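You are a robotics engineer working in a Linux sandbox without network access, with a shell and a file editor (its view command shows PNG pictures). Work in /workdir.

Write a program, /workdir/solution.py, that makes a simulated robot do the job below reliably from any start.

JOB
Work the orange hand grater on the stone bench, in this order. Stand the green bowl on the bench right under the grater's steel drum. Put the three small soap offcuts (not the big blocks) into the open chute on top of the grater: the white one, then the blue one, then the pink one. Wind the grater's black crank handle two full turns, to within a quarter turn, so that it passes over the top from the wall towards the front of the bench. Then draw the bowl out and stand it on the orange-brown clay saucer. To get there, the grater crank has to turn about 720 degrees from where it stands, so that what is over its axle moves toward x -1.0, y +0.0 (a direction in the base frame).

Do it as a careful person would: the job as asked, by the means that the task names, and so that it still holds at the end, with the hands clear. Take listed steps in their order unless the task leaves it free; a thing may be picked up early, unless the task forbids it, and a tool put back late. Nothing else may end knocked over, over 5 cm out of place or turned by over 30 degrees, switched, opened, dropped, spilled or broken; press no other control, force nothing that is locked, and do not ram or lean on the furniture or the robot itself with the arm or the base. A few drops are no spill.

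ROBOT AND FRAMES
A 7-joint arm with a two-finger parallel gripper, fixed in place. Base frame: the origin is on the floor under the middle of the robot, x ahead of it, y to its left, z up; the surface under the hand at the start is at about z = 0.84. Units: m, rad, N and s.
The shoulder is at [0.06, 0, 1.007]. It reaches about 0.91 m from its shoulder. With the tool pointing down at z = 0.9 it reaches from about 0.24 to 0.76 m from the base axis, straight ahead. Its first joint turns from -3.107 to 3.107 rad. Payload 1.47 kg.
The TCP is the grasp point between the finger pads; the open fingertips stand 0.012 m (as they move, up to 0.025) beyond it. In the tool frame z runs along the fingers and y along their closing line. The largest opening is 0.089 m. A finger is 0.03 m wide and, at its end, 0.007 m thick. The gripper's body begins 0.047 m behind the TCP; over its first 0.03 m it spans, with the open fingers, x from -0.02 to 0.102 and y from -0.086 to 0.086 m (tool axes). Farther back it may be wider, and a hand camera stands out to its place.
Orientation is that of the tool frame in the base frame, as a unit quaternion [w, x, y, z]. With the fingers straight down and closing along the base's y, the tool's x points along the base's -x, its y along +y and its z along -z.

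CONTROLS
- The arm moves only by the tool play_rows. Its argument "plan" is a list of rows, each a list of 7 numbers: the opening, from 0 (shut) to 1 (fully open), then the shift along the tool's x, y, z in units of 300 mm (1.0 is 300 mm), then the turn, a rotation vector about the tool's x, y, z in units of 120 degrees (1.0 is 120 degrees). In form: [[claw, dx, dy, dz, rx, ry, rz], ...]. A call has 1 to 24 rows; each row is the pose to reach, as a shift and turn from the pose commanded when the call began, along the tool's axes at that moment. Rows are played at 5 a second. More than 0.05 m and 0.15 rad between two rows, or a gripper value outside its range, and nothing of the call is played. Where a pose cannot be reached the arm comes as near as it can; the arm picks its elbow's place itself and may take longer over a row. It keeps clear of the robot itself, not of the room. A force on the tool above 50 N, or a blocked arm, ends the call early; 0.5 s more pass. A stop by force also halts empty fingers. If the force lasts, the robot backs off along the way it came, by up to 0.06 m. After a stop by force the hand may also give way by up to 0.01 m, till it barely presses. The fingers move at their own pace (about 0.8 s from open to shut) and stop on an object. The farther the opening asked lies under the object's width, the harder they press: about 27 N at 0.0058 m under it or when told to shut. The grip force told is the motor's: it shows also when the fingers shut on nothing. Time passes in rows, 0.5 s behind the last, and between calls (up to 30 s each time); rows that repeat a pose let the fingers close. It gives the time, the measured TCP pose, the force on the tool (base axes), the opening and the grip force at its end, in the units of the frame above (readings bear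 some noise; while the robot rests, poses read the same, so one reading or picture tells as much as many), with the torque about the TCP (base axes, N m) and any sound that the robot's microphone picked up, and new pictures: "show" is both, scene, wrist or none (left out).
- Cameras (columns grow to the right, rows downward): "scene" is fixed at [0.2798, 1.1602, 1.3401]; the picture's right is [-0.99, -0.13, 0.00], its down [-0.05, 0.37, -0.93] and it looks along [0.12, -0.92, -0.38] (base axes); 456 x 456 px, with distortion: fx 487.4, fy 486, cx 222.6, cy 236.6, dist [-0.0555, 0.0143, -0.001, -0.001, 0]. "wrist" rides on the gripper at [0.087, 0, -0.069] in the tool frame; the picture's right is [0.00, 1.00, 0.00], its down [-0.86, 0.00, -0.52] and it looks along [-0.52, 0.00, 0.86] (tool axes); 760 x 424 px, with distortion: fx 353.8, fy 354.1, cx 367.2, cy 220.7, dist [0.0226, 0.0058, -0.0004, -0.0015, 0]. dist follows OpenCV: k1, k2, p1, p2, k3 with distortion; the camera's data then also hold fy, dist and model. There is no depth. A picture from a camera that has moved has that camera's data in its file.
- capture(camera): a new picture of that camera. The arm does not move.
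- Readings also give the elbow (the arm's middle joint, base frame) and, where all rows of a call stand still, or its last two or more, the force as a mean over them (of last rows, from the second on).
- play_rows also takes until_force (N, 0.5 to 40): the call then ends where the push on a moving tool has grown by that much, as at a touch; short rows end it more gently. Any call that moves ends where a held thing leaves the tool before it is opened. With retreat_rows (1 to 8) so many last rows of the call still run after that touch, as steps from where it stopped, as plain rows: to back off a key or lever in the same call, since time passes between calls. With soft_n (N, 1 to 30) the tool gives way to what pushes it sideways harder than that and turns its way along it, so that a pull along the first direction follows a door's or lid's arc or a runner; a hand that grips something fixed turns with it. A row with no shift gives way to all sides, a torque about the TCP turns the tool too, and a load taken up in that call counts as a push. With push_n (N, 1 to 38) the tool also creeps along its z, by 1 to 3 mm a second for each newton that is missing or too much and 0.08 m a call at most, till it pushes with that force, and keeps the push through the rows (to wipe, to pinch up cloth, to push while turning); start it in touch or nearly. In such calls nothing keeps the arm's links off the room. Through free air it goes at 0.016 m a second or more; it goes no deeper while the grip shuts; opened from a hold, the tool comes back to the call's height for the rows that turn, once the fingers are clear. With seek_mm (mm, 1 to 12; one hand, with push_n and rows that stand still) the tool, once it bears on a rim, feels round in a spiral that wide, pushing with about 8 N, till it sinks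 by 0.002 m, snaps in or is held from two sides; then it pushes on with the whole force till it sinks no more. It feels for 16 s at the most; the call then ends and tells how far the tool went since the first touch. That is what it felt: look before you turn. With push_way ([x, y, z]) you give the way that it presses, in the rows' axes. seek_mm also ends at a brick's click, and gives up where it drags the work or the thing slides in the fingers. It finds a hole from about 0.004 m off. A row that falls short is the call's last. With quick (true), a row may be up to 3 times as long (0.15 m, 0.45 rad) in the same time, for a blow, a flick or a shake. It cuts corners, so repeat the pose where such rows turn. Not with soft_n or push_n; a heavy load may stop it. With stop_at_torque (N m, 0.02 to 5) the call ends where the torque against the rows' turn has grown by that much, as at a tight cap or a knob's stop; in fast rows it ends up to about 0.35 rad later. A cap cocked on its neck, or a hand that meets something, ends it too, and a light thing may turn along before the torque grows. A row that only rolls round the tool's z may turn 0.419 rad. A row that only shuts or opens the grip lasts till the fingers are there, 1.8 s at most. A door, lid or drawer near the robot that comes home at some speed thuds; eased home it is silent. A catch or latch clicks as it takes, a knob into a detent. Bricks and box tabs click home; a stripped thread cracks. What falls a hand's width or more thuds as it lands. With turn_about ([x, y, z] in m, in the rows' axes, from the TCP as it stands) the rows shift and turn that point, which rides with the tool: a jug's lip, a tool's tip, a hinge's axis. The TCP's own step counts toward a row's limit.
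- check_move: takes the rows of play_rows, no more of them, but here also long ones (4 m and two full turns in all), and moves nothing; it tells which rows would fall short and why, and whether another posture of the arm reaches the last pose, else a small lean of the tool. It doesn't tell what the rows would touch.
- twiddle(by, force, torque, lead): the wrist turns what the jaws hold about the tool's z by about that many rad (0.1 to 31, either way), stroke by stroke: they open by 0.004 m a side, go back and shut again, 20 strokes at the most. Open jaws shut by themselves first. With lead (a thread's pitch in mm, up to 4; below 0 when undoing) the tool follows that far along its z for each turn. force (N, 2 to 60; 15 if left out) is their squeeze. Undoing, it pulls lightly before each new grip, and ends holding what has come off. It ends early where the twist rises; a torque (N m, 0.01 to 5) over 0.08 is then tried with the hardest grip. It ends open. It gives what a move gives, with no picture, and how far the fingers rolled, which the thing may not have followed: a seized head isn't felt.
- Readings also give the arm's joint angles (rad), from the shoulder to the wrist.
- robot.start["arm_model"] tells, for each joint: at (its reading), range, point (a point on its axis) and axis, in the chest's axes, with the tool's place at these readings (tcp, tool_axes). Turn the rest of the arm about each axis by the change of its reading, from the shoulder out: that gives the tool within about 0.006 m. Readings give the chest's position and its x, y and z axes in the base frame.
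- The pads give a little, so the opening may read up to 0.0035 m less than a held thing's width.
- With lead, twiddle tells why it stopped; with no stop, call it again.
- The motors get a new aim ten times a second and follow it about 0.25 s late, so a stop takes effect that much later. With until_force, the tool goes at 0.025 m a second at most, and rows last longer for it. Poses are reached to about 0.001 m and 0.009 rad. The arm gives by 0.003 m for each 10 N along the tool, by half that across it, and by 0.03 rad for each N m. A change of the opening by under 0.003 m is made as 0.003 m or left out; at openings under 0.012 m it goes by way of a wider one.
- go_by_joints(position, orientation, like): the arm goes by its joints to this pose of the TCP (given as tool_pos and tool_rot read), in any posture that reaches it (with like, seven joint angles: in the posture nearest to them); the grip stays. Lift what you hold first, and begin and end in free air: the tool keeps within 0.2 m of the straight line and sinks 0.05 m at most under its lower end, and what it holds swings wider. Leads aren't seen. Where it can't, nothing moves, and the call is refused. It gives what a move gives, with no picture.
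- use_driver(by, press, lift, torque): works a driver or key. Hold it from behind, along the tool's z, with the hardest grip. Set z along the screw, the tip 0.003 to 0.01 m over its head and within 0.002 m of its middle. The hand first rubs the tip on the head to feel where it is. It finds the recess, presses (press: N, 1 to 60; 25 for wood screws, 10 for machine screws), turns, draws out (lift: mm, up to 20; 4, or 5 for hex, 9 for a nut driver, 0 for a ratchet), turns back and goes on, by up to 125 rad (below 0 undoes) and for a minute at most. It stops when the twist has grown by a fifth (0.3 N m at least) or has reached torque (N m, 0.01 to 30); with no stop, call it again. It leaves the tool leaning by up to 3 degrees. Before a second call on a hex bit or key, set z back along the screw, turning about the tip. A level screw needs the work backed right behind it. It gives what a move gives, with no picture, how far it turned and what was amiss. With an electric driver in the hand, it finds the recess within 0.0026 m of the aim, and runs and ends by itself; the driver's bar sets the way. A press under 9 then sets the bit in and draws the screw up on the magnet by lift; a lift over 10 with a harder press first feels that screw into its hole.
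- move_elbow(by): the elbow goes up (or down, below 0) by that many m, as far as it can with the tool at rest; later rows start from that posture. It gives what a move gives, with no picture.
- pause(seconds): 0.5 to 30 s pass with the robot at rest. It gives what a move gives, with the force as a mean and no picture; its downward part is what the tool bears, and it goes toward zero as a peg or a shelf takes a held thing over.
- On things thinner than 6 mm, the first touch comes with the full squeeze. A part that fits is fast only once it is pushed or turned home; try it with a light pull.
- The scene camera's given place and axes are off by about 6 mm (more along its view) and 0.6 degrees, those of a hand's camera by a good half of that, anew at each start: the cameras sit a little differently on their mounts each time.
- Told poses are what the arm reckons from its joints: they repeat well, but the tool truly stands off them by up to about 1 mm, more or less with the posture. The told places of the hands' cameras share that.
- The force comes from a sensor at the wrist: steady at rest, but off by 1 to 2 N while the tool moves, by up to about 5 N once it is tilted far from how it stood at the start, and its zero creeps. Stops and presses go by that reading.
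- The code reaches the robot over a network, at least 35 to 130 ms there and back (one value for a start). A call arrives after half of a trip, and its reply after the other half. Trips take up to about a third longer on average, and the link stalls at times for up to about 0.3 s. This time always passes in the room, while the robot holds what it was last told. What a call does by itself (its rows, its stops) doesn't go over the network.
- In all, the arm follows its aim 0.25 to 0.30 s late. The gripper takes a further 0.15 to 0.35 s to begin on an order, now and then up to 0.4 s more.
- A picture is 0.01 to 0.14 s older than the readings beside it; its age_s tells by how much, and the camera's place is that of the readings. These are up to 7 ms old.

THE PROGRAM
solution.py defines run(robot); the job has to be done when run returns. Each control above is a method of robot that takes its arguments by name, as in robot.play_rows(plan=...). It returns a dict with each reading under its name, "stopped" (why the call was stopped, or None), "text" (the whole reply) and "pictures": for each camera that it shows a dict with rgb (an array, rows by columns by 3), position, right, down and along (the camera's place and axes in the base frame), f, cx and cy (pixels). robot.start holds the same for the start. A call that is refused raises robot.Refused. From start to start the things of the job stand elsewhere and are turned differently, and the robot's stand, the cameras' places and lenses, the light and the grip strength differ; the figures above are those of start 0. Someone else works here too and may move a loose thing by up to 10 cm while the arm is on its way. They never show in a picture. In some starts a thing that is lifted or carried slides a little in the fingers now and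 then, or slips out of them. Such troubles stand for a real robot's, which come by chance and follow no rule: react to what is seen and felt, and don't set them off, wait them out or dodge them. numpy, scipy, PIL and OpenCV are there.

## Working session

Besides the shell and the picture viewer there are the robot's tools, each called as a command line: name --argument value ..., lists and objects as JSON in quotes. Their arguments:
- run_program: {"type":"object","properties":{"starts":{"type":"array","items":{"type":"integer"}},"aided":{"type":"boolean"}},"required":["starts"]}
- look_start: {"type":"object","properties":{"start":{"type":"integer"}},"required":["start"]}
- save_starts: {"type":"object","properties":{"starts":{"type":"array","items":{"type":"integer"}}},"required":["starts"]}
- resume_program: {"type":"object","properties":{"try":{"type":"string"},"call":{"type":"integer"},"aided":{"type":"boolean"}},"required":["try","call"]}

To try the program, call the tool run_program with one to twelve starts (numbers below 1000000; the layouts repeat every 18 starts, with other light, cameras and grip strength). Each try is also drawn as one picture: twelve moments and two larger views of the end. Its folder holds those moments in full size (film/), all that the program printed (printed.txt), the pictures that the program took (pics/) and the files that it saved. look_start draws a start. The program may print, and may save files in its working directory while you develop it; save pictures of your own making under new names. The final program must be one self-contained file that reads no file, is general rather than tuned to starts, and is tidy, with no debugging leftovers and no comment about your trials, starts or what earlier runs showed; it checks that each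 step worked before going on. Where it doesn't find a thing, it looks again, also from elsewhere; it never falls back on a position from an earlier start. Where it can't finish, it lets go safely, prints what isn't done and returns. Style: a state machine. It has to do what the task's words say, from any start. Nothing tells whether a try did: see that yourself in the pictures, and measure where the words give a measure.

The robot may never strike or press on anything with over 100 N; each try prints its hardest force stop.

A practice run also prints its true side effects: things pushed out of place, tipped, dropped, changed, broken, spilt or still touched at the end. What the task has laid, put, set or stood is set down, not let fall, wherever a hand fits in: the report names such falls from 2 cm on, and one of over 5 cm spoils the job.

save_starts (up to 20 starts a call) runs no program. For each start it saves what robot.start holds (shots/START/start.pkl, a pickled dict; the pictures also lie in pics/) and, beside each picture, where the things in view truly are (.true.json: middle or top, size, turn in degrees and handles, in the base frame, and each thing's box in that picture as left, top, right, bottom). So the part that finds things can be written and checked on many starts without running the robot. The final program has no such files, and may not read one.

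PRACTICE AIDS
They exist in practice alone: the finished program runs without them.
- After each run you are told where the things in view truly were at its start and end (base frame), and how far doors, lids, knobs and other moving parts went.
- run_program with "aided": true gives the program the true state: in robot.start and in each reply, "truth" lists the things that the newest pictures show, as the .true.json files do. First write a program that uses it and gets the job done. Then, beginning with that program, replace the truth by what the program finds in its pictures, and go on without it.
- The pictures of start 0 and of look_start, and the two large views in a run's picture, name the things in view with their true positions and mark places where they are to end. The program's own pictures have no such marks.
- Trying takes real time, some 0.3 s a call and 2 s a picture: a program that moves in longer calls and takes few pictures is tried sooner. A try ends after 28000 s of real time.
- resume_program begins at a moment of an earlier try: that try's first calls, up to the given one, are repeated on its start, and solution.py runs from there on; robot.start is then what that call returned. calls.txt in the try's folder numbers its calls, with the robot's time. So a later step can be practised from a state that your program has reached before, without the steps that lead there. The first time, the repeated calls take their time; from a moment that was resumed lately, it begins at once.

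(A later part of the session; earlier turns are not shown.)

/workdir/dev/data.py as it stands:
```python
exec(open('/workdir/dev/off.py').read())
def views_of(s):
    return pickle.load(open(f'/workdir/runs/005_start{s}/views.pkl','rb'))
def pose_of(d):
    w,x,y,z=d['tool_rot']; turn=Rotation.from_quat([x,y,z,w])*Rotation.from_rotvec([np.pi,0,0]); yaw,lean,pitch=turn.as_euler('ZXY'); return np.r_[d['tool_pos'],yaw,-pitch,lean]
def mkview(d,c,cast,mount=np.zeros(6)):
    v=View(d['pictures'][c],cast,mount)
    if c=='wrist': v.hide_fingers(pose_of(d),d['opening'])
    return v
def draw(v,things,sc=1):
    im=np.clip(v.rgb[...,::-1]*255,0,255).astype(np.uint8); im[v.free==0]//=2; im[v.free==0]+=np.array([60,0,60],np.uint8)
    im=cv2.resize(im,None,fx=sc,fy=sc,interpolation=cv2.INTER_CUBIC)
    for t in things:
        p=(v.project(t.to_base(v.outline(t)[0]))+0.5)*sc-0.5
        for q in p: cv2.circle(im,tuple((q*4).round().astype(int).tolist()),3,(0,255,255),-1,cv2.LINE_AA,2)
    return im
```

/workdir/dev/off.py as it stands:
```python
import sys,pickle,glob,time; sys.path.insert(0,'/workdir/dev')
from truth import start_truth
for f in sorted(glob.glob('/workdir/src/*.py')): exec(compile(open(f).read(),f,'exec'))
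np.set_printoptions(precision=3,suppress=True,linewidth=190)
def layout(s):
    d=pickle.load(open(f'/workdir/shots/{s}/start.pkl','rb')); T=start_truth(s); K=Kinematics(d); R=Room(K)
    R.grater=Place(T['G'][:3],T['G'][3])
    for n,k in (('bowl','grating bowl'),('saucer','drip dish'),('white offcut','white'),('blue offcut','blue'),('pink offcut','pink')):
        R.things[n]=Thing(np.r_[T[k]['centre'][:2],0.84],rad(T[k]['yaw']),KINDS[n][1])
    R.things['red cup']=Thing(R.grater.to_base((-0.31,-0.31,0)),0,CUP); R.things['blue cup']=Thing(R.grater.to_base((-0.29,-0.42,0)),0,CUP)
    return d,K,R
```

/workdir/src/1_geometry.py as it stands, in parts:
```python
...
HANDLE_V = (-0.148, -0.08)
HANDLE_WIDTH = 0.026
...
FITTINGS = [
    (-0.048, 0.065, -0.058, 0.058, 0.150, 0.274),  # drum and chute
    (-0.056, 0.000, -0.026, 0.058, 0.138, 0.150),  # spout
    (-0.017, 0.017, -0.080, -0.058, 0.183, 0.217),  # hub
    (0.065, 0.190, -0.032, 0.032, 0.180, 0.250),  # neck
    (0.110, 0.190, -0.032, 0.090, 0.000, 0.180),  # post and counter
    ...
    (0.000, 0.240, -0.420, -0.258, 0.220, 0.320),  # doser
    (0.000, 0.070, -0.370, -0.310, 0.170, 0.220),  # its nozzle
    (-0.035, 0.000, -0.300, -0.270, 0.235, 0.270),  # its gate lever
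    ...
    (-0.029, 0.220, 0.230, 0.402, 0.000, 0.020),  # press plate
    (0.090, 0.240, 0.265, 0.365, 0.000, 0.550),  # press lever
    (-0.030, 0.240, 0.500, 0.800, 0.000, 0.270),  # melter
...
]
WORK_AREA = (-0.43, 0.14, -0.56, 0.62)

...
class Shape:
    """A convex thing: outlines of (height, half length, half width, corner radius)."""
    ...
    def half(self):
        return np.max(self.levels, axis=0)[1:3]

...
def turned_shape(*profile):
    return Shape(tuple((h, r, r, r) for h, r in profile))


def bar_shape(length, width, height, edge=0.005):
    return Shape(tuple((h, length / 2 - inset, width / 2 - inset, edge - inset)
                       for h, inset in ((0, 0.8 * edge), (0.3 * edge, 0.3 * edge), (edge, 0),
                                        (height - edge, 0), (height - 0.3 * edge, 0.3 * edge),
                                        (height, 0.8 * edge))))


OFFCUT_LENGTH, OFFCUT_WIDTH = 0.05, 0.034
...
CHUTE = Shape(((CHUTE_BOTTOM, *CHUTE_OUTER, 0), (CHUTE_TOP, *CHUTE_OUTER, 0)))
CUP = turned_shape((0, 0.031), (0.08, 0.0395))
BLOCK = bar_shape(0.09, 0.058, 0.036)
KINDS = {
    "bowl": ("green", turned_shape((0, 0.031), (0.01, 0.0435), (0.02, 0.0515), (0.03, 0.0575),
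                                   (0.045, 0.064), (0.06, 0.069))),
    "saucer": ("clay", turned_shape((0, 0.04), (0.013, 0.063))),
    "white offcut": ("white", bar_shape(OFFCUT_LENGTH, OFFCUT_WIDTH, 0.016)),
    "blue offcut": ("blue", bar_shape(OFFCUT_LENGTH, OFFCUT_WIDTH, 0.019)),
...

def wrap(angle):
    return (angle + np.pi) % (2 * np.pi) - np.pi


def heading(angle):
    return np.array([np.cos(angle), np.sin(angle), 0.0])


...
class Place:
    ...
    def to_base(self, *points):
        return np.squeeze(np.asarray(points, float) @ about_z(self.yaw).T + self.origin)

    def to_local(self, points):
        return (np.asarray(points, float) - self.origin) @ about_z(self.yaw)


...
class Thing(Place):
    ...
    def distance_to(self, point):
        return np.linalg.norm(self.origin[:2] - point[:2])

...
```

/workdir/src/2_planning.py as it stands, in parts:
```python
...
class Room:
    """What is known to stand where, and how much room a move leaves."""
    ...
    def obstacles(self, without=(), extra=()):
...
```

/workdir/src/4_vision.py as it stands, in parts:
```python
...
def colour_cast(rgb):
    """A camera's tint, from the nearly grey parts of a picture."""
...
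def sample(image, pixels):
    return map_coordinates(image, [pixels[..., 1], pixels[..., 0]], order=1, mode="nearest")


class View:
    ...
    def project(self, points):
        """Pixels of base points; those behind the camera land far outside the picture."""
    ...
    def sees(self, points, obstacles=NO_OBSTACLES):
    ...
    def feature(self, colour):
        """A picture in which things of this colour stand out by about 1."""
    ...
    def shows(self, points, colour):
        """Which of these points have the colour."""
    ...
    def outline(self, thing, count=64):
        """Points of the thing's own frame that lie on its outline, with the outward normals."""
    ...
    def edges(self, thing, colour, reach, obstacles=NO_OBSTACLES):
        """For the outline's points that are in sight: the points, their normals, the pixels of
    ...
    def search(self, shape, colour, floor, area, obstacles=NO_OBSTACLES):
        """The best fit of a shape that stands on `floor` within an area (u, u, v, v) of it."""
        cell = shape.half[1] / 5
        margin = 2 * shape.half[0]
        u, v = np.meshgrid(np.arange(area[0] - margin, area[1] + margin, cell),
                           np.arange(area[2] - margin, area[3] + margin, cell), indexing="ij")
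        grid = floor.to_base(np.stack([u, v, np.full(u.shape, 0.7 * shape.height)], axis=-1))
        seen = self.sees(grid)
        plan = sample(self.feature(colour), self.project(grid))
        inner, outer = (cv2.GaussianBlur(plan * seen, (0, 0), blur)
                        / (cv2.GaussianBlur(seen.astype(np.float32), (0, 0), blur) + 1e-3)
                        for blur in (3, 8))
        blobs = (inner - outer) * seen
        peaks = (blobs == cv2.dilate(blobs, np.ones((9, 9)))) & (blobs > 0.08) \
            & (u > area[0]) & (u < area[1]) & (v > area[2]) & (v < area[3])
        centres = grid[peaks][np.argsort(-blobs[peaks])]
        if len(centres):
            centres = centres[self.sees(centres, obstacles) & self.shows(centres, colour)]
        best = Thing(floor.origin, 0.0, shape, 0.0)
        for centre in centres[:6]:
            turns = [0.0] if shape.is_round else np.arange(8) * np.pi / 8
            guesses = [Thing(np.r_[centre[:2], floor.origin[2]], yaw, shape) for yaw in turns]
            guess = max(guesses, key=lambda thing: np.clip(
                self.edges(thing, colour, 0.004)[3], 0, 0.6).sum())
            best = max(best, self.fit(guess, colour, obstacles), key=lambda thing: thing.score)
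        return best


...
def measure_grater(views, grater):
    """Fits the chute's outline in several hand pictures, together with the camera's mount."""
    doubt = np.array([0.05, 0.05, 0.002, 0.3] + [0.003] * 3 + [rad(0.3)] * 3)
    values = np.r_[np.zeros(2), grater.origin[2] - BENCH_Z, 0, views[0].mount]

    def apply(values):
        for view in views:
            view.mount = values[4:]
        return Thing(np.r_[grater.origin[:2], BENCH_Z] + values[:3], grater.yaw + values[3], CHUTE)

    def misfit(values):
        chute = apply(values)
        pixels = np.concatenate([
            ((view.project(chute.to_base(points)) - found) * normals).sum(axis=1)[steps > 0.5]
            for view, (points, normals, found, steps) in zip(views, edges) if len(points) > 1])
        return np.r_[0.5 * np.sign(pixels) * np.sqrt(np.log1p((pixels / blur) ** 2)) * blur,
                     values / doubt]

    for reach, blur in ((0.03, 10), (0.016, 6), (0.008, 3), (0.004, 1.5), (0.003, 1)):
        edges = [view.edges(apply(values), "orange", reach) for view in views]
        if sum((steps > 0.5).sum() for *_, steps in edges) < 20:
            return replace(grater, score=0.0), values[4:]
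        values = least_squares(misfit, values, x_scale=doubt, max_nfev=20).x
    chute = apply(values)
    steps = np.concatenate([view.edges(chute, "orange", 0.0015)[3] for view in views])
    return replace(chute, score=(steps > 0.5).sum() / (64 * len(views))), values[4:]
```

```bash
cd /workdir && sed -i 's/^CHUTE_OUTER = .*/CHUTE_OUTER = (0.042, 0.058)/; s/^CHUTE_INNER = .*/CHUTE_INNER = (0.038, 0.054)/; s/^CHUTE_BOTTOM, CHUTE_TOP = .*/CHUTE_BOTTOM, CHUTE_TOP = 0.2465, 0.275/; s/(-0.048, 0.065, -0.058, 0.058, 0.150, 0.274)/(-0.048, 0.065, -0.058, 0.058, 0.150, 0.275)/' src/1_geometry.py && sed -i 's/doubt = np.array(\[0.05, 0.05, 0.002, 0.3\] + \[0.003\] \* 3 + \[rad(0.3)\] \* 3)/doubt = np.array([0.05, 0.05, 0.001, 0.3, 0.0025, 0.0025, 0.004] + [rad(0.25)] * 3)/' src/4_vision.py && cat > dev/t_things.py <<'E'
exec(open('/workdir/dev/data.py').read())
def err(g): return f"{(R.grater.to_local(g.origin)*1000).round(1)} {np.degrees(wrap(g.yaw-R.grater.yaw)):.2f} s={g.score:.2f}"
rec={}
for s in range(18,27):
    _,K,R=layout(s%18); V=views_of(s); st=V[0]
    cast={c:colour_cast(st['pictures'][c]['rgb']) for c in ('scene','wrist')}
    gv=[mkview(d,'wrist',cast['wrist']) for d in V[1:5]]
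    g,m=measure_grater(gv,Thing(R.grater.origin+0.005*heading(s),R.grater.yaw+0.05,CHUTE))
    print(s,err(g)); room=Room(K); room.grater=g; obs=room.obstacles()
    for d in V:
        v=mkview(d,'wrist',cast['wrist'],m); t0=time.time()
        for n,(col,sh) in KINDS.items():
            t=v.search(sh,col,g,WORK_AREA,obs)
            if n in R.things:
                T=R.things[n]; e=t.distance_to(T.origin); ey=0 if sh.is_round else np.degrees(abs(wrap(2*(t.yaw-T.yaw))/2))
                vis=v.sees(T.to_base(v.outline(T)[0]),obs).mean()
                rec.setdefault(n,[]).append((s,d.get('tag','st'),t.score,e,ey,vis))
            else: rec.setdefault(n,[]).append((s,d.get('tag','st'),t.score,*g.to_local(t.origin)[:2],np.degrees(wrap(2*(t.yaw-g.yaw))/2)))
print(time.time()-t0)
for n,r in rec.items():
    if n in R.things:
        ok=[x for x in r if x[3]<0.012 and x[2]>0]; bad=[x for x in r if x[3]>=0.012 and x[2]>0]; miss=[x for x in r if x[5]>0.7 and (x[3]>=0.012 or x[2]<0.6)]
        print(n,len(ok),'score',np.percentile([x[2] for x in ok],[0,10,50]).round(2),'err',np.percentile([x[3]*1000 for x in ok],[50,90,100]).round(1),'yaw',np.percentile([x[4] for x in ok],[50,90,100]).round(1))
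        print('   false',[(x[0],x[1],round(float(x[2]),2),round(float(x[3]),3)) for x in sorted(bad,key=lambda x:-x[2])[:5]]); print('   miss',[(x[0],x[1],round(float(x[2]),2),round(float(x[3]),3)) for x in miss[:8]])
    else: print(n,[(x[0],x[1],*[round(float(y),2) for y in x[2:]]) for x in sorted(r,key=lambda x:-x[2])[:8]])
E
python dev/t_things.py
```

```text
18 [-0.1  0.6  0.2] -0.02 s=0.70
19 [ 1.6  0.4 -0.1] -0.33 s=0.68
20 [0.  2.1 0.3] 0.48 s=0.69
21 [0.7 0.5 0.3] -0.01 s=0.70
22 [-0.4  0.7  0.2] -0.00 s=0.71
23 [-0.3  0.1 -0.5] -0.38 s=0.69
24 [-0.6  1.8 -0.1] -0.17 s=0.70
25 [ 0.6 -0.8 -0.5] -0.19 s=0.71
26 [1.4 0.8 0.3] 0.05 s=0.60
0.5507466793060303
bowl 31 score [0.86 0.91 1.  ] err [3.2 4.9 5.8] yaw [0. 0. 0.]
   false [(21, 'g1', 0.28, 0.031)]
   miss [(23, 's-0.25', 0.0, 0.332)]
saucer 33 score [0.87 0.96 1.  ] err [3.6 7.8 9.5] yaw [0. 0. 0.]
   false []
   miss []
white offcut 13 score [0.89 0.95 1.  ] err [2.1 6.6 7.6] yaw [2.  5.3 6.5]
   false [(25, 's0.0', 0.88, 0.718), (22, 's0.0', 0.86, 0.652), (22, 'st', 0.81, 0.455), (23, 'g1', 0.8, 0.442), (26, 's-0.25', 0.8, 0.342)]
   miss [(18, 'st', 0.6, 0.211), (18, 'g1', 0.72, 0.222), (18, 'g2', 0.4, 0.259), (18, 's0.27', 0.66, 0.206), (18, 's0.0', 0.68, 0.215), (20, 'st', 0.62, 0.807), (20, 'g1', 0.76, 0.27), (20, 's0.27', 0.6, 0.252)]
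blue offcut 36 score [0.81 0.9  1.  ] err [1.9 3.6 6. ] yaw [0.4 1.  1.3]
   false [(18, 'g3', 0.61, 0.214), (26, 'g3', 0.61, 0.302), (23, 'g3', 0.57, 0.202), (20, 'g3', 0.57, 0.208), (25, 'g3', 0.56, 0.214)]
   miss []
pink offcut 34 score [0.61 0.93 1.  ] err [ 2.3  5.4 12. ] yaw [ 0.7  2.1 88.8]
   false [(22, 'st', 0.7, 0.908), (23, 'g1', 0.67, 0.753), (25, 's0.27', 0.52, 0.591), (25, 'g1', 0.42, 0.582), (24, 'g1', 0.41, 0.607)]
   miss []
red cup 31 score [0.42 0.59 0.88] err [2.1 3.8 5.8] yaw [0. 0. 0.]
   false []
   miss [(19, 's-0.25', 0.59, 0.002), (22, 's-0.25', 0.59, 0.002), (24, 'st', 0.0, 0.439), (26, 'st', 0.6, 0.001), (26, 's-0.25', 0.59, 0.004)]
blue cup 30 score [0.57 0.8  0.93] err [2.6 5.3 6.4] yaw [0. 0. 0.]
   false [(21, 'st', 0.18, 0.316), (21, 's0.0', 0.16, 0.292), (25, 'st', 0.11, 0.232)]
   miss [(21, 's0.0', 0.16, 0.292), (21, 's-0.25', 0.0, 0.511)]
green block [(18, 'st', 1.0, -0.31, 0.5, 2.34), (22, 'st', 1.0, -0.31, 0.51, -0.78), (25, 's0.27', 0.99, -0.31, 0.5, 1.3), (20, 's0.27', 0.99, -0.31, 0.37, 0.26), (18, 's0.27', 0.96, -0.31, 0.5, 1.06), (23, 's0.27', 0.95, -0.31, 0.48, 1.52), (23, 's0.0', 0.94, -0.31, 0.48, 4.45), (25, 's0.0', 0.91, -0.31, 0.5, 1.19)]
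pink block [(20, 's0.27', 0.94, -0.31, 0.45, -4.12), (25, 's0.27', 0.93, -0.31, 0.57, 1.4), (19, 's0.0', 0.8, -0.31, 0.43, -4.42), (23, 's0.27', 0.74, -0.31, 0.56, 3.11), (18, 'st', 0.65, -0.31, 0.57, -5.07), (22, 'st', 0.48, -0.31, 0.59, -8.5), (18, 's0.27', 0.47, -0.29, 0.58, 1.5), (22, 'g1', 0.4, -0.29, 0.61, -80.0)]
white block [(26, 'st', 0.71, -0.35, -0.47, -0.94), (24, 's-0.25', 0.67, -0.36, -0.38, -41.58), (26, 's0.0', 0.66, -0.35, -0.07, -89.74), (22, 'st', 0.66, -0.35, 0.28, 8.57), (21, 'st', 0.65, -0.24, 0.25, 88.8), (23, 'g1', 0.63, -0.37, 0.4, 48.51), (23, 's-0.25', 0.62, -0.43, -0.1, -45.6), (19, 'g1', 0.62, 0.09, 0.21, -39.87)]
```

```bash
cd /workdir && cat > dev/t_white.py <<'E'
exec(open('/workdir/dev/data.py').read())
ims=[]
for s in range(18,27):
    _,K,R=layout(s%18); V=views_of(s); st=V[0]
    cast=colour_cast(st['pictures']['wrist']['rgb']); T=R.things['white offcut']
    row=[]
    for d in V:
        v=mkview(d,'wrist',cast)
        if v.sees(T.to_base(v.outline(T)[0]),R.obstacles(without=R.things)).mean()<0.8: continue
        f=v.fit(T,'white')
        c=(v.project(T.origin)*4).astype(int); im=cv2.copyMakeBorder(draw(v,[f],4),120,120,120,120,0)[c[1]:c[1]+240,c[0]:c[0]+240].copy()
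        cv2.putText(im,f"{s} {d.get('tag','')} {f.score:.2f}",(3,14),0,0.5,(0,0,255),1); row.append(im)
    ims+=row[:4]
ims=ims[:32]
while len(ims)%8: ims.append(np.zeros_like(ims[0]))
cv2.imwrite('/tmp/a.png',np.vstack([np.hstack(ims[i:i+8]) for i in range(0,len(ims),8)]))
E
python dev/t_white.py
```

```text
(no output)
```

View /tmp/a.png

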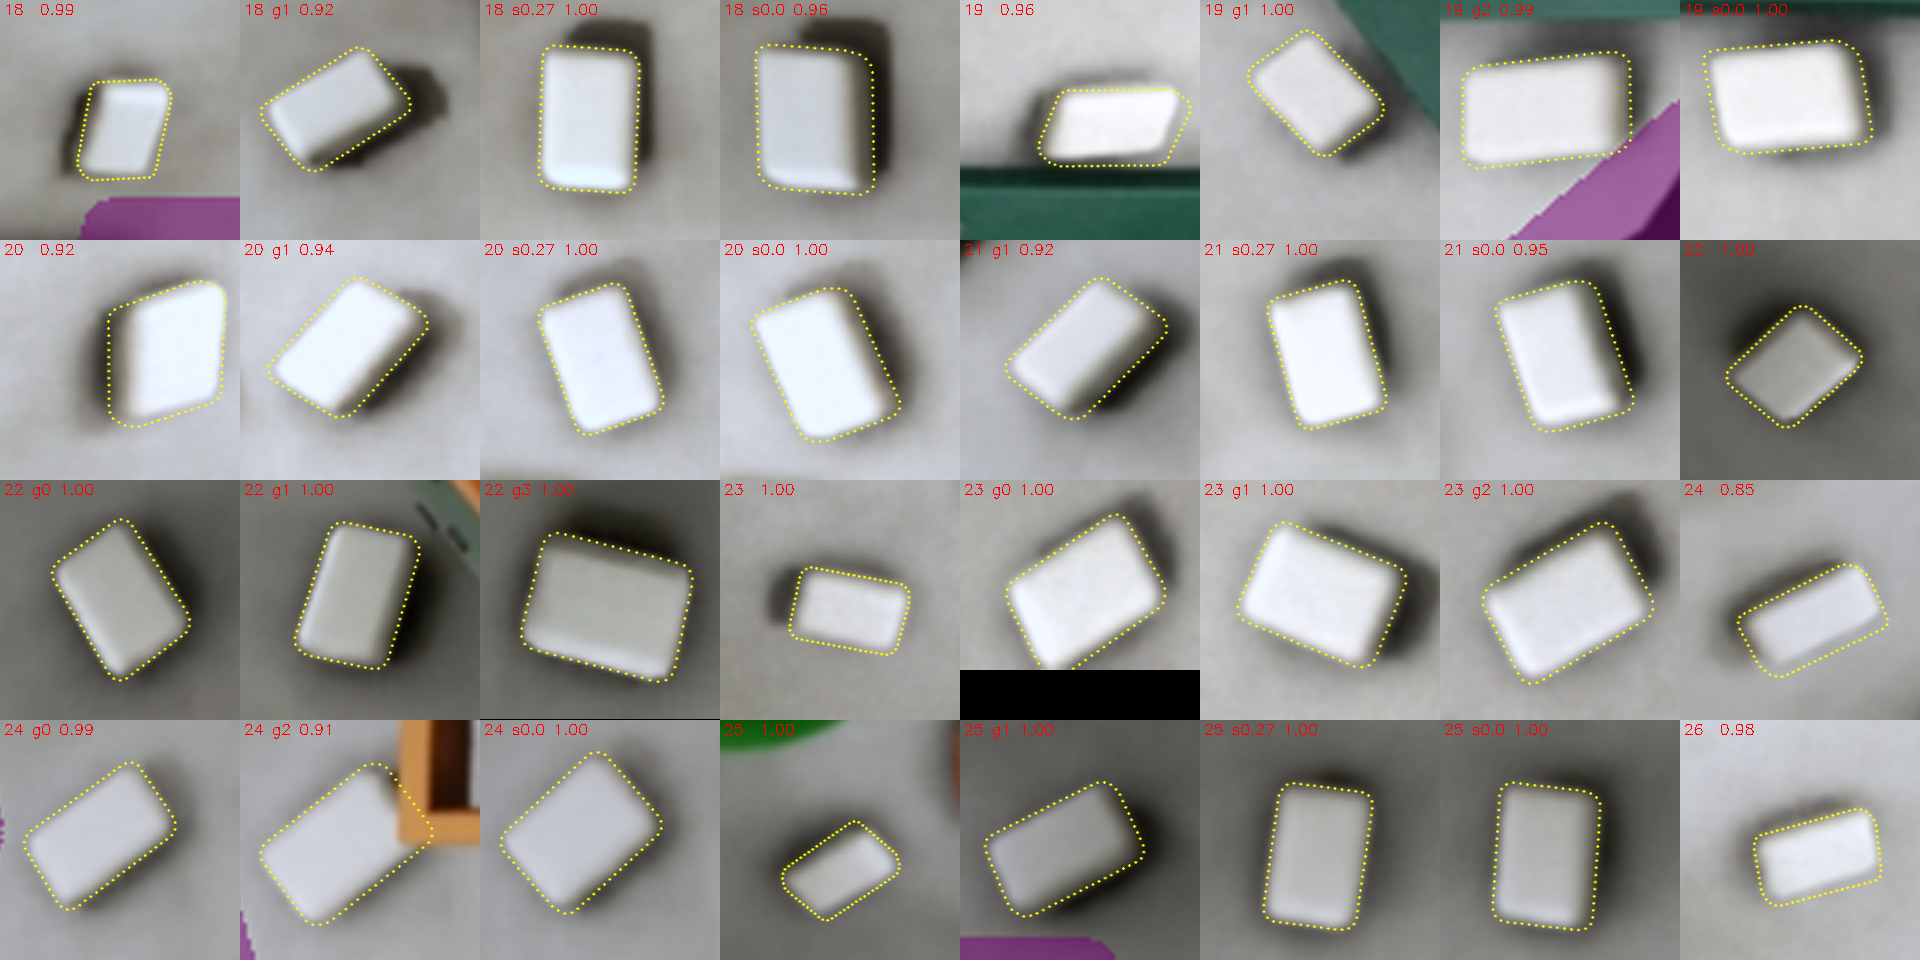

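```bash
cd /workdir && python - <<'E'
p='/workdir/src/4_vision.py'; s=open(p).read()
a=s.index('        seen = self.sees(grid)'); b=s.index('        centres = grid[peaks]')
s=s[:a]+'''        seen = self.sees(grid)
        plan = sample(self.feature(colour), self.project(grid))
        plan = cv2.GaussianBlur(np.where(seen, plan, np.quantile(plan, 0.1)), (0, 0), 0.7)
        radii = np.linspace(1.2 * shape.half[1], 1.7 * shape.half[0], 5) / cell
        surround = np.sort([
            np.min([np.roll(plan, np.round(radius * heading(angle)[:2]).astype(int), (0, 1))
                    for radius in radii], axis=0) for angle in np.arange(10) * np.pi / 5], axis=0)
        blobs = cv2.GaussianBlur(cv2.blur(plan, (5, 5)) - surround[-3:].mean(axis=0), (0, 0), 1.5)
        peaks = seen & (blobs == cv2.dilate(blobs, np.ones((9, 9)))) & (blobs > 0.1) \\
            & (u > area[0]) & (u < area[1]) & (v > area[2]) & (v < area[3])
'''+s[b:]
s=s.replace('''        return np.clip(steps / 0.5, 0, 1).mean() * self.shows(inner, colour).mean() ** 0.5 \\
''','''        support = np.clip(steps / 0.5, 0, 1)
        weakest = np.convolve(np.r_[support, support], np.ones(10) / 10, "valid").min()
        return (0.6 * support.mean() + 0.4 * weakest) * self.shows(inner, colour).mean() ** 0.5 \\
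''')
s=s.replace('centres[:6]','centres[:10]')
open(p,'w').write(s)
E
python dev/t_things.py | tail -n +10
```

```text
0.6159601211547852
bowl 32 score [0.72 0.91 1.  ] err [3.3 5.3 7.9] yaw [0. 0. 0.]
   false []
   miss []
saucer 33 score [0.87 0.96 1.  ] err [3.6 7.8 9.5] yaw [0. 0. 0.]
   false []
   miss []
white offcut 50 score [0.57 0.8  1.  ] err [2.5 5.2 7.7] yaw [ 1.2  4.6 10.5]
   false [(25, 'g3', 0.83, 0.741), (20, 's-0.25', 0.64, 0.646), (19, 'g3', 0.5, 0.708), (21, 'st', 0.46, 0.094), (19, 's-0.25', 0.44, 0.674)]
   miss [(24, 'st', 0.57, 0.008)]
blue offcut 36 score [0.49 0.9  1.  ] err [1.9 3.6 6. ] yaw [0.4 1.  1.3]
   false [(23, 'g3', 0.39, 0.203), (18, 'g3', 0.38, 0.215), (24, 'g3', 0.38, 0.368), (25, 'g3', 0.36, 0.214), (26, 'g3', 0.34, 0.302)]
   miss [(19, 'st', 0.49, 0.004)]
pink offcut 33 score [0.46 0.96 1.  ] err [ 2.3  5.1 10.2] yaw [ 0.7  2.4 89.9]
   false [(18, 'st', 0.82, 0.013), (23, 'g1', 0.5, 0.754), (19, 'g1', 0.28, 0.83), (24, 'g1', 0.26, 0.61), (25, 'g1', 0.25, 0.582)]
   miss []
red cup 29 score [0.51 0.59 0.88] err [2.2 3.4 5.6] yaw [0. 0. 0.]
   false []
   miss [(18, 's-0.25', 0.6, 0.002), (19, 's-0.25', 0.59, 0.002), (21, 'g3', 0.0, 0.439), (22, 'g3', 0.0, 0.439), (22, 's-0.25', 0.59, 0.002), (24, 'st', 0.0, 0.439), (25, 's-0.25', 0.59, 0.001), (26, 'st', 0.6, 0.001)]
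blue cup 30 score [0.33 0.68 0.79] err [2.6 5.8 6.5] yaw [0. 0. 0.]
   false [(21, 'st', 0.11, 0.316), (21, 's0.0', 0.1, 0.292), (25, 'st', 0.07, 0.232)]
   miss [(21, 's0.0', 0.1, 0.292), (21, 's-0.25', 0.0, 0.511)]
green block [(22, 'st', 1.0, -0.31, 0.51, -0.78), (25, 's0.27', 0.99, -0.31, 0.5, 1.24), (18, 'st', 0.98, -0.31, 0.49, 5.07), (20, 's0.27', 0.97, -0.31, 0.37, 0.31), (18, 's0.0', 0.89, -0.31, 0.5, 4.21), (23, 's0.0', 0.84, -0.31, 0.48, -5.58), (25, 's0.0', 0.7, -0.31, 0.49, -9.09), (22, 's0.0', 0.51, -0.31, 0.51, 5.71)]
pink block [(25, 's0.27', 0.92, -0.31, 0.57, 1.43), (18, 's0.27', 0.8, -0.31, 0.58, 2.13), (23, 's0.27', 0.52, -0.31, 0.56, 3.0), (19, 's0.0', 0.46, -0.31, 0.42, 4.82), (18, 'st', 0.39, -0.31, 0.57, -1.05), (22, 'st', 0.29, -0.31, 0.59, -8.5), (20, 's0.27', 0.2, -0.3, 0.44, 40.81), (19, 'g1', 0.2, -0.29, 0.41, -87.11)]
white block [(26, 'st', 0.62, -0.4, 0.26, 77.15), (21, 'st', 0.61, 0.01, 0.45, 3.93), (22, 'g3', 0.51, -0.36, -0.27, 47.86), (19, 'g1', 0.51, 0.08, 0.21, -34.91), (20, 's0.27', 0.51, -0.31, 0.56, -85.67), (26, 'g1', 0.5, 0.08, 0.21, 24.08), (19, 's-0.25', 0.49, -0.25, -0.37, -24.55), (20, 'g1', 0.49, 0.09, 0.2, 29.34)]
```

```bash
cd /workdir && cat > dev/show.py <<'E'
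exec(open('/workdir/dev/data.py').read())
ims=[]
for a in sys.argv[1:]:
    s,tag,n=a.split(':'); s=int(s)
    _,K,R=layout(s%18); V=views_of(s); cast=colour_cast(V[0]['pictures']['wrist']['rgb'])
    gv=[mkview(d,'wrist',cast) for d in V[1:5]]; g,m=measure_grater(gv,Thing(R.grater.origin,R.grater.yaw,CHUTE))
    d=[d for d in V if d.get('tag','st')==tag][0]; v=mkview(d,'wrist',cast,m)
    col,sh=KINDS[n]; t=v.search(sh,col,g,WORK_AREA,R.obstacles(without=R.things))
    c=(v.project(t.origin)*3).astype(int); im=cv2.copyMakeBorder(draw(v,[t],3),200,200,200,200,0)[c[1]:c[1]+400,c[0]:c[0]+400].copy()
    cv2.putText(im,f"{a} {t.score:.2f}",(3,14),0,0.5,(0,0,255),1); ims.append(im); print(a,g.to_local(t.origin))
while len(ims)%4: ims.append(np.zeros_like(ims[0]))
cv2.imwrite('/tmp/a.png',np.vstack([np.hstack(ims[i:i+4]) for i in range(0,len(ims),4)]))
E
python dev/show.py "25:g3:white offcut" "20:s-0.25:white offcut" "18:st:pink offcut" "19:st:blue offcut" "18:s0.27:green block" "18:s0.27:pink block" "20:s0.27:pink block" "21:s0.0:blue cup" "18:s0.0:bowl" "18:s0.0:saucer" "18:s0.0:red cup" "18:s0.0:blue cup"
```

```text
25:g3:white offcut [ 0.091 -0.504  0.   ]
20:s-0.25:white offcut [-0.322 -0.314  0.   ]
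18:st:pink offcut [-0.059 -0.229  0.   ]
19:st:blue offcut [-0.235 -0.325  0.   ]
18:s0.27:green block [-0.293  0.487  0.   ]
18:s0.27:pink block [-0.308  0.576  0.   ]
20:s0.27:pink block [-0.303  0.438  0.   ]
21:s0.0:blue cup [-0.214 -0.139  0.   ]
18:s0.0:bowl [-0.272  0.096  0.   ]
18:s0.0:saucer [-0.261  0.367  0.   ]
18:s0.0:red cup [-0.308 -0.308  0.   ]
18:s0.0:blue cup [-0.288 -0.417  0.   ]
```

View /tmp/a.png

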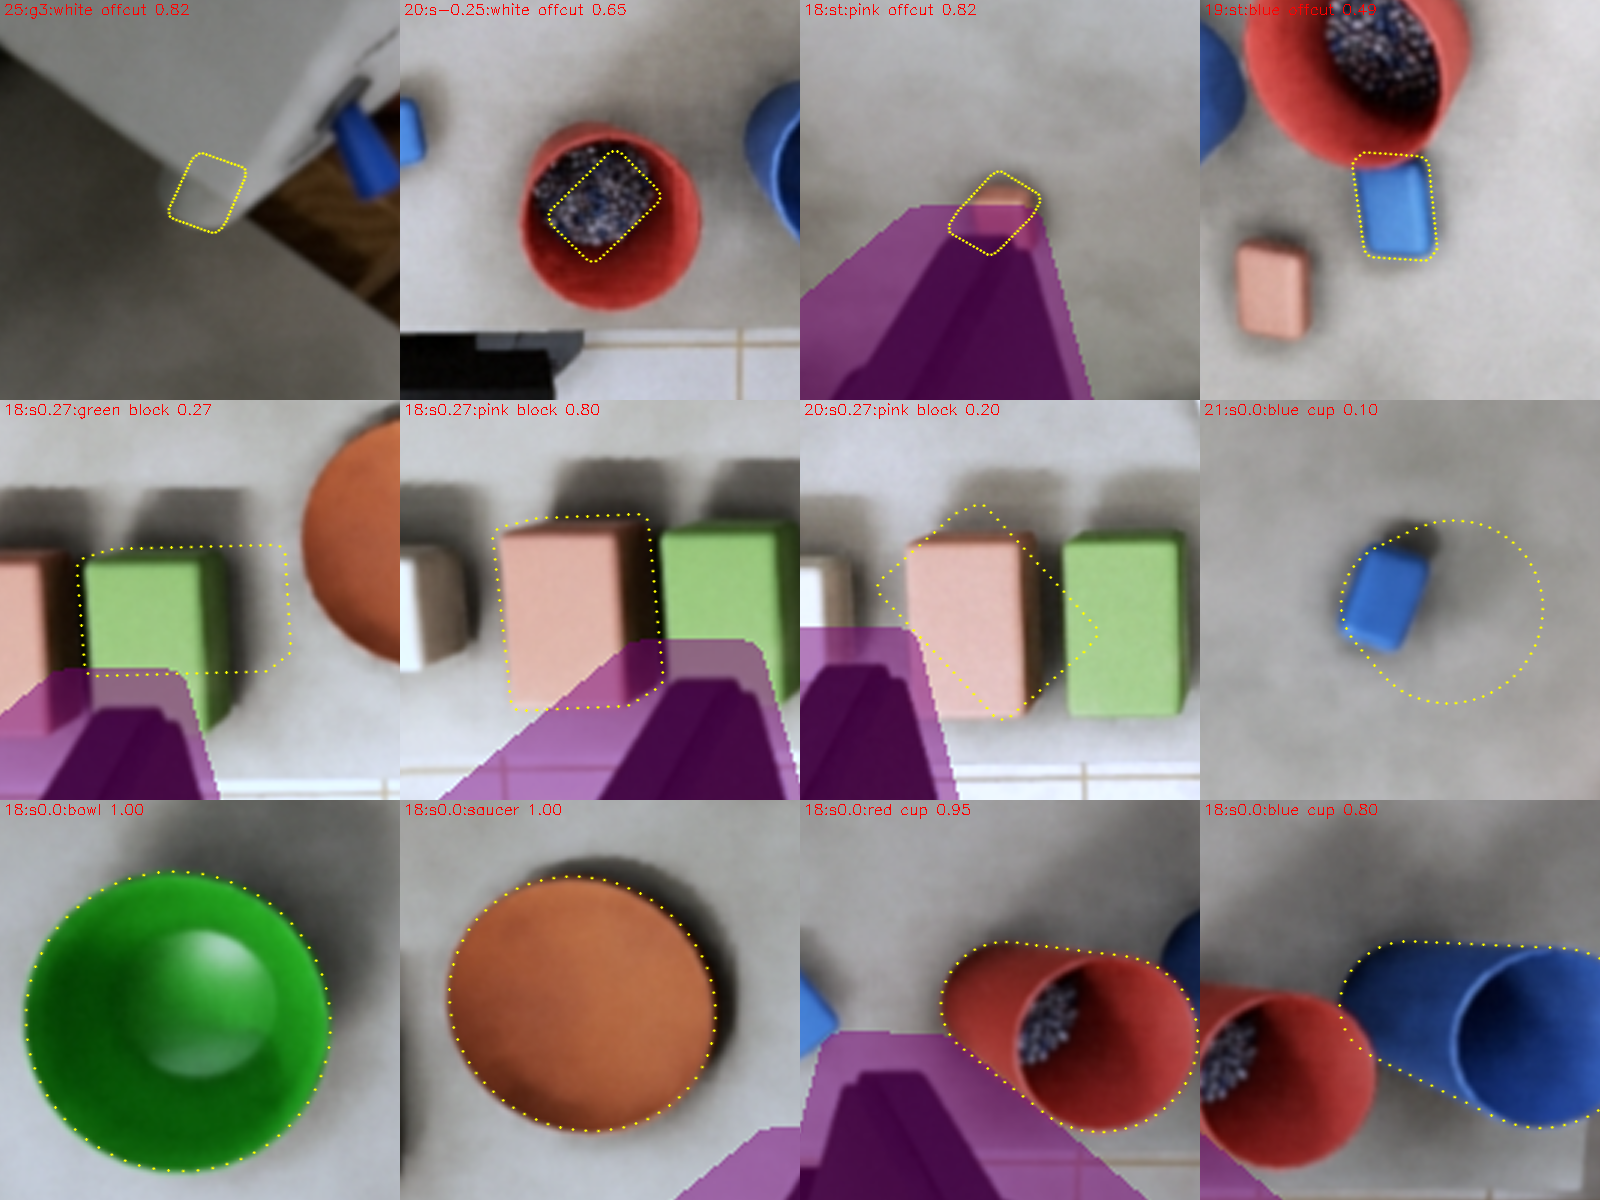

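```bash
cd /workdir && python - <<'E'
exec(open('/workdir/dev/data.py').read())
ims=[]
s=20
_,K,R=layout(s%18); V=views_of(s); cast=colour_cast(V[0]['pictures']['wrist']['rgb'])
gv=[mkview(d,'wrist',cast) for d in V[1:5]]; g,m=measure_grater(gv,Thing(R.grater.origin,R.grater.yaw,CHUTE))
for d in (V[1],V[2],V[4],V[5]):
    v=mkview(d,'wrist',cast,m); im=np.clip(v.rgb[...,::-1]**0.7*255,0,255).astype(np.uint8).copy()
    for box in np.reshape(FITTINGS[:-2],(-1,3,2)):
        C=np.array(list(itertools.product(*box))); P=v.project(g.to_base(C))
        for i,j in itertools.combinations(range(8),2):
            if bin(i^j).count('1')==1 and np.abs(P[[i,j]]).max()<3000: cv2.line(im,tuple(P[i].astype(int).tolist()),tuple(P[j].astype(int).tolist()),(0,255,255),1,cv2.LINE_AA)
    ims.append(im)
cv2.imwrite('/tmp/a.png',cv2.resize(np.vstack([np.hstack(ims[:2]),np.hstack(ims[2:])]),None,fx=1.25,fy=1.25))
# block size
best=[]
data=[]
for s in (18,20,23,25):
    _,K,R=layout(s%18); V=views_of(s); cast=colour_cast(V[0]['pictures']['wrist']['rgb'])
    gv=[mkview(d,'wrist',cast) for d in V[1:5]]; g,m=measure_grater(gv,Thing(R.grater.origin,R.grater.yaw,CHUTE))
    for d in V:
        v=mkview(d,'wrist',cast,m); t=v.search(BLOCK,'lime',g,WORK_AREA)
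        if t.score>0.6: data.append((v,t))
for L in (0.08,0.085,0.09):
  for W in (0.05,0.055,0.06):
    for H in (0.025,0.03,0.035,0.04):
        sh=bar_shape(L,W,H,0.003); e=[]
        for v,t in data:
            f=v.fit(replace(t,shape=sh),'lime'); p,n,fo,st=v.edges(f,'lime',0.005); e.append(np.abs(((v.project(f.to_base(p))-fo)*n).sum(1)).mean())
        best.append((np.mean(e),L,W,H))
print(sorted(best)[:4])
E
```

```text
[(np.float64(0.4044395731811324), 0.085, 0.055, 0.04), (np.float64(0.4915256396963572), 0.085, 0.06, 0.035), (np.float64(0.5391896613428705), 0.09, 0.06, 0.03), (np.float64(0.6073305730526259), 0.09, 0.06, 0.035)]
```

View /tmp/a.png

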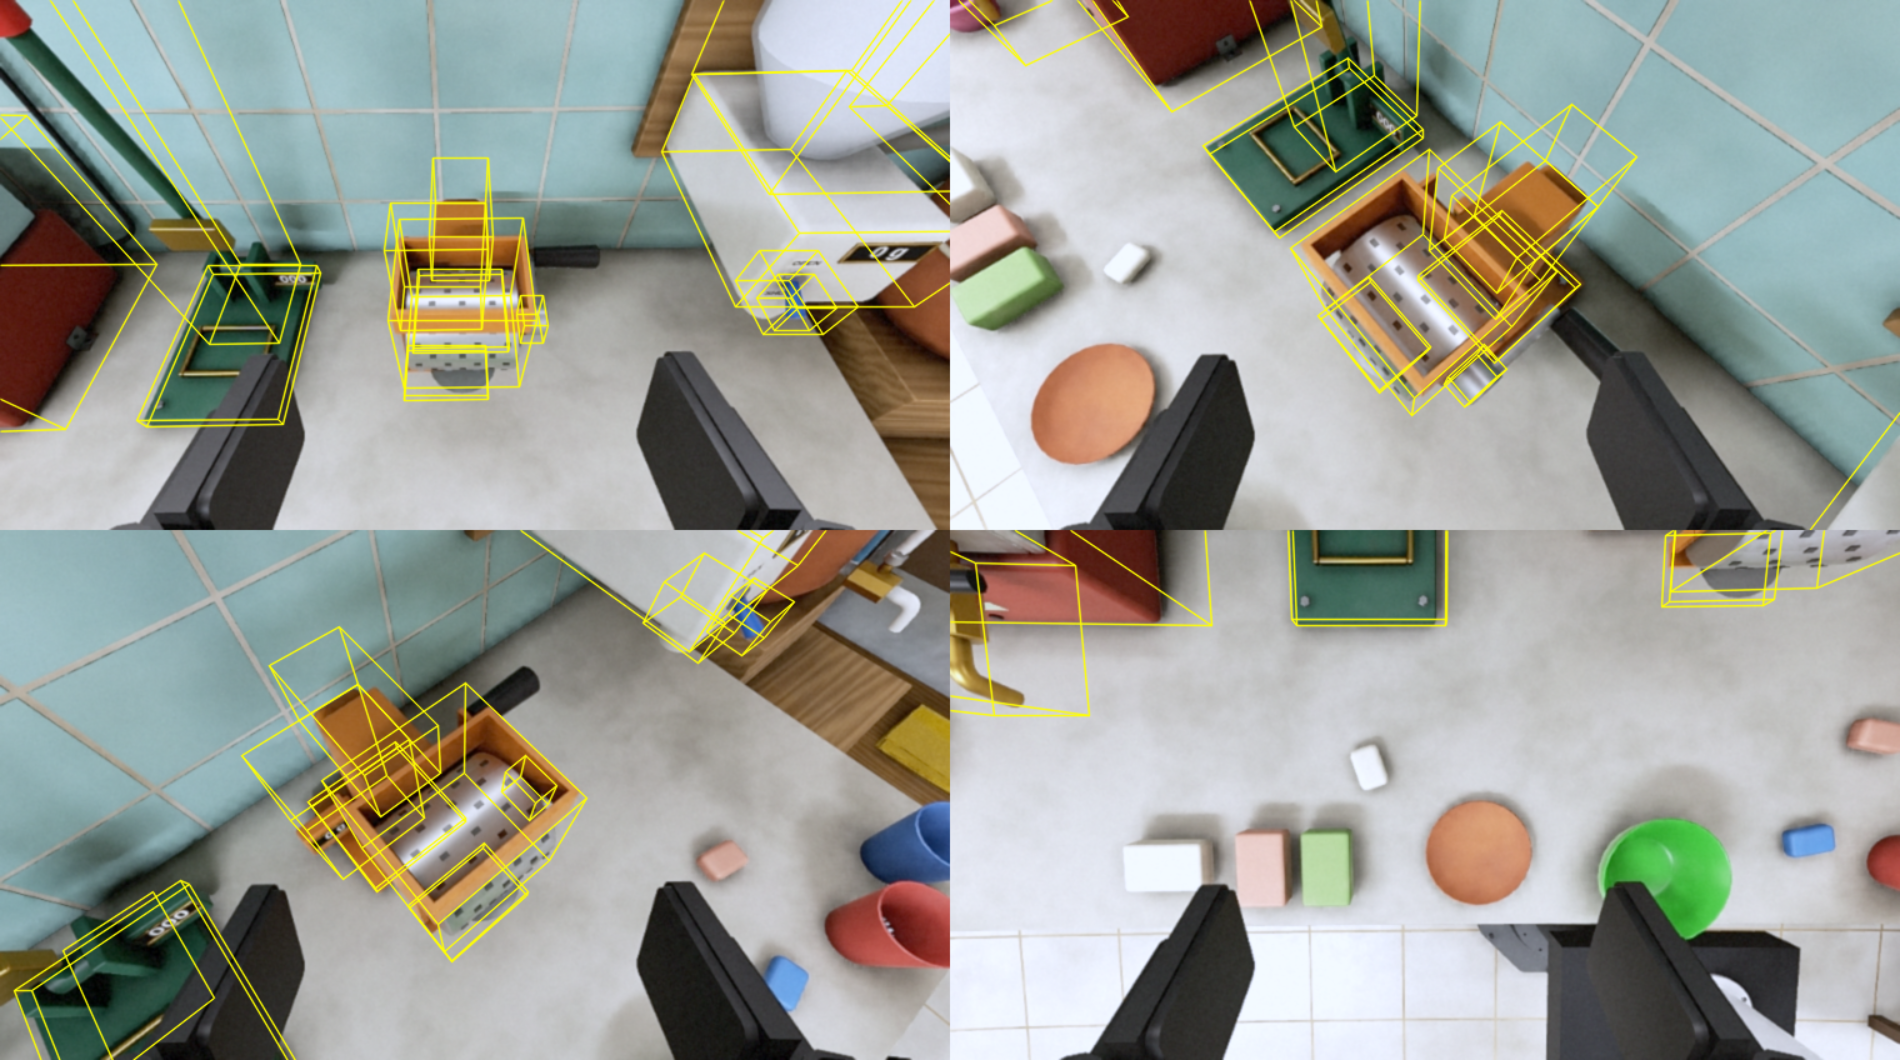

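```bash
cd /workdir && grep -h -i "stop" runs/00[34]*/printed.txt | sort | uniq -c | sort -rn | head -8; head -12 runs/004_start0/calls.txt | cut -c1-220; python - <<'E'
p='/workdir/src/1_geometry.py'; s=open(p).read()
s=s.replace("(0.000, 0.070, -0.370, -0.310, 0.170, 0.220)","(0.000, 0.085, -0.380, -0.300, 0.155, 0.220)")
s=s.replace("(0.090, 0.240, 0.265, 0.365, 0.000, 0.550)","(0.075, 0.240, 0.265, 0.375, 0.000, 0.550)")
s=s.replace("BLOCK = bar_shape(0.09, 0.058, 0.036)","BLOCK = bar_shape(0.086, 0.056, 0.039, edge=0.003)")
s=s.replace("CUP = turned_shape(","""HANDLE = Shape(tuple((HANDLE_WIDTH / 2 * (1 - np.cos(angle)), np.ptp(HANDLE_V) / 2,
                      HANDLE_WIDTH / 2 * np.sin(angle), 0) for angle in np.linspace(0, np.pi, 7)))
CUP = turned_shape(""")
s=s.replace("WORK_AREA = (-0.43, 0.14, -0.56, 0.62)","WORK_AREA = (-0.42, 0.2, -0.5, 0.66)")
a=s.index('KINDS = {'); b=s.index('def wrap')
s=s[:a]+'''# Each thing's colour and shape; tall ones come first because they hide the others.
KINDS = {
    "red cup": ("red", CUP),
    "blue cup": ("blue", CUP),
    "bowl": ("green", turned_shape((0, 0.031), (0.01, 0.0435), (0.02, 0.0515), (0.03, 0.0575),
                                   (0.045, 0.064), (0.06, 0.069))),
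    "green block": ("lime", BLOCK),
    "pink block": ("pink", BLOCK),
    "saucer": ("clay", turned_shape((0, 0.04), (0.013, 0.063))),
    "pink offcut": ("pink", bar_shape(OFFCUT_LENGTH, OFFCUT_WIDTH, 0.022)),
    "blue offcut": ("blue", bar_shape(OFFCUT_LENGTH, OFFCUT_WIDTH, 0.019)),
    "white offcut": ("white", bar_shape(OFFCUT_LENGTH, OFFCUT_WIDTH, 0.016)),
    "white block": ("white", BLOCK),
}


'''+s[b:]
open(p,'w').write(s)
E
```

```text
      1 stops so far: 1, the hardest at 60 N
      1 stops so far: 1
      1 stopped in row 9: the arm was blocked (hand on something outside); the commanded pose is now the measured one
      1 stopped in row 6: the force on the tool changed by as much as was asked; the commanded pose now lies on the row's line, as far along as the tool got
      1 stopped in row 5: the force on the tool passed its limit at 60 N (the readings are from after the stop); the commanded pose is now the measured one
      1 stopped in row 18: the force on the tool changed by as much as was asked; the commanded pose now lies on the row's line, as far along as the tool got
      1 stopped in row 15: the force on the tool changed by as much as was asked; the commanded pose now lies on the row's line, as far along as the tool got
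      1 stopped in row 13: the force on the tool changed by as much as was asked; the commanded pose now lies on the row's line, as far along as the tool got
1 4.6 s play_rows
2 7.0 s play_rows
3 9.9 s play_rows
4 12.5 s play_rows
5 14.6 s play_rows
6 16.1 s play_rows
7 17.2 s pause
8 20.0 s play_rows
9 22.6 s play_rows
10 24.8 s play_rows
11 26.4 s play_rows
12 28.6 s play_rows
```

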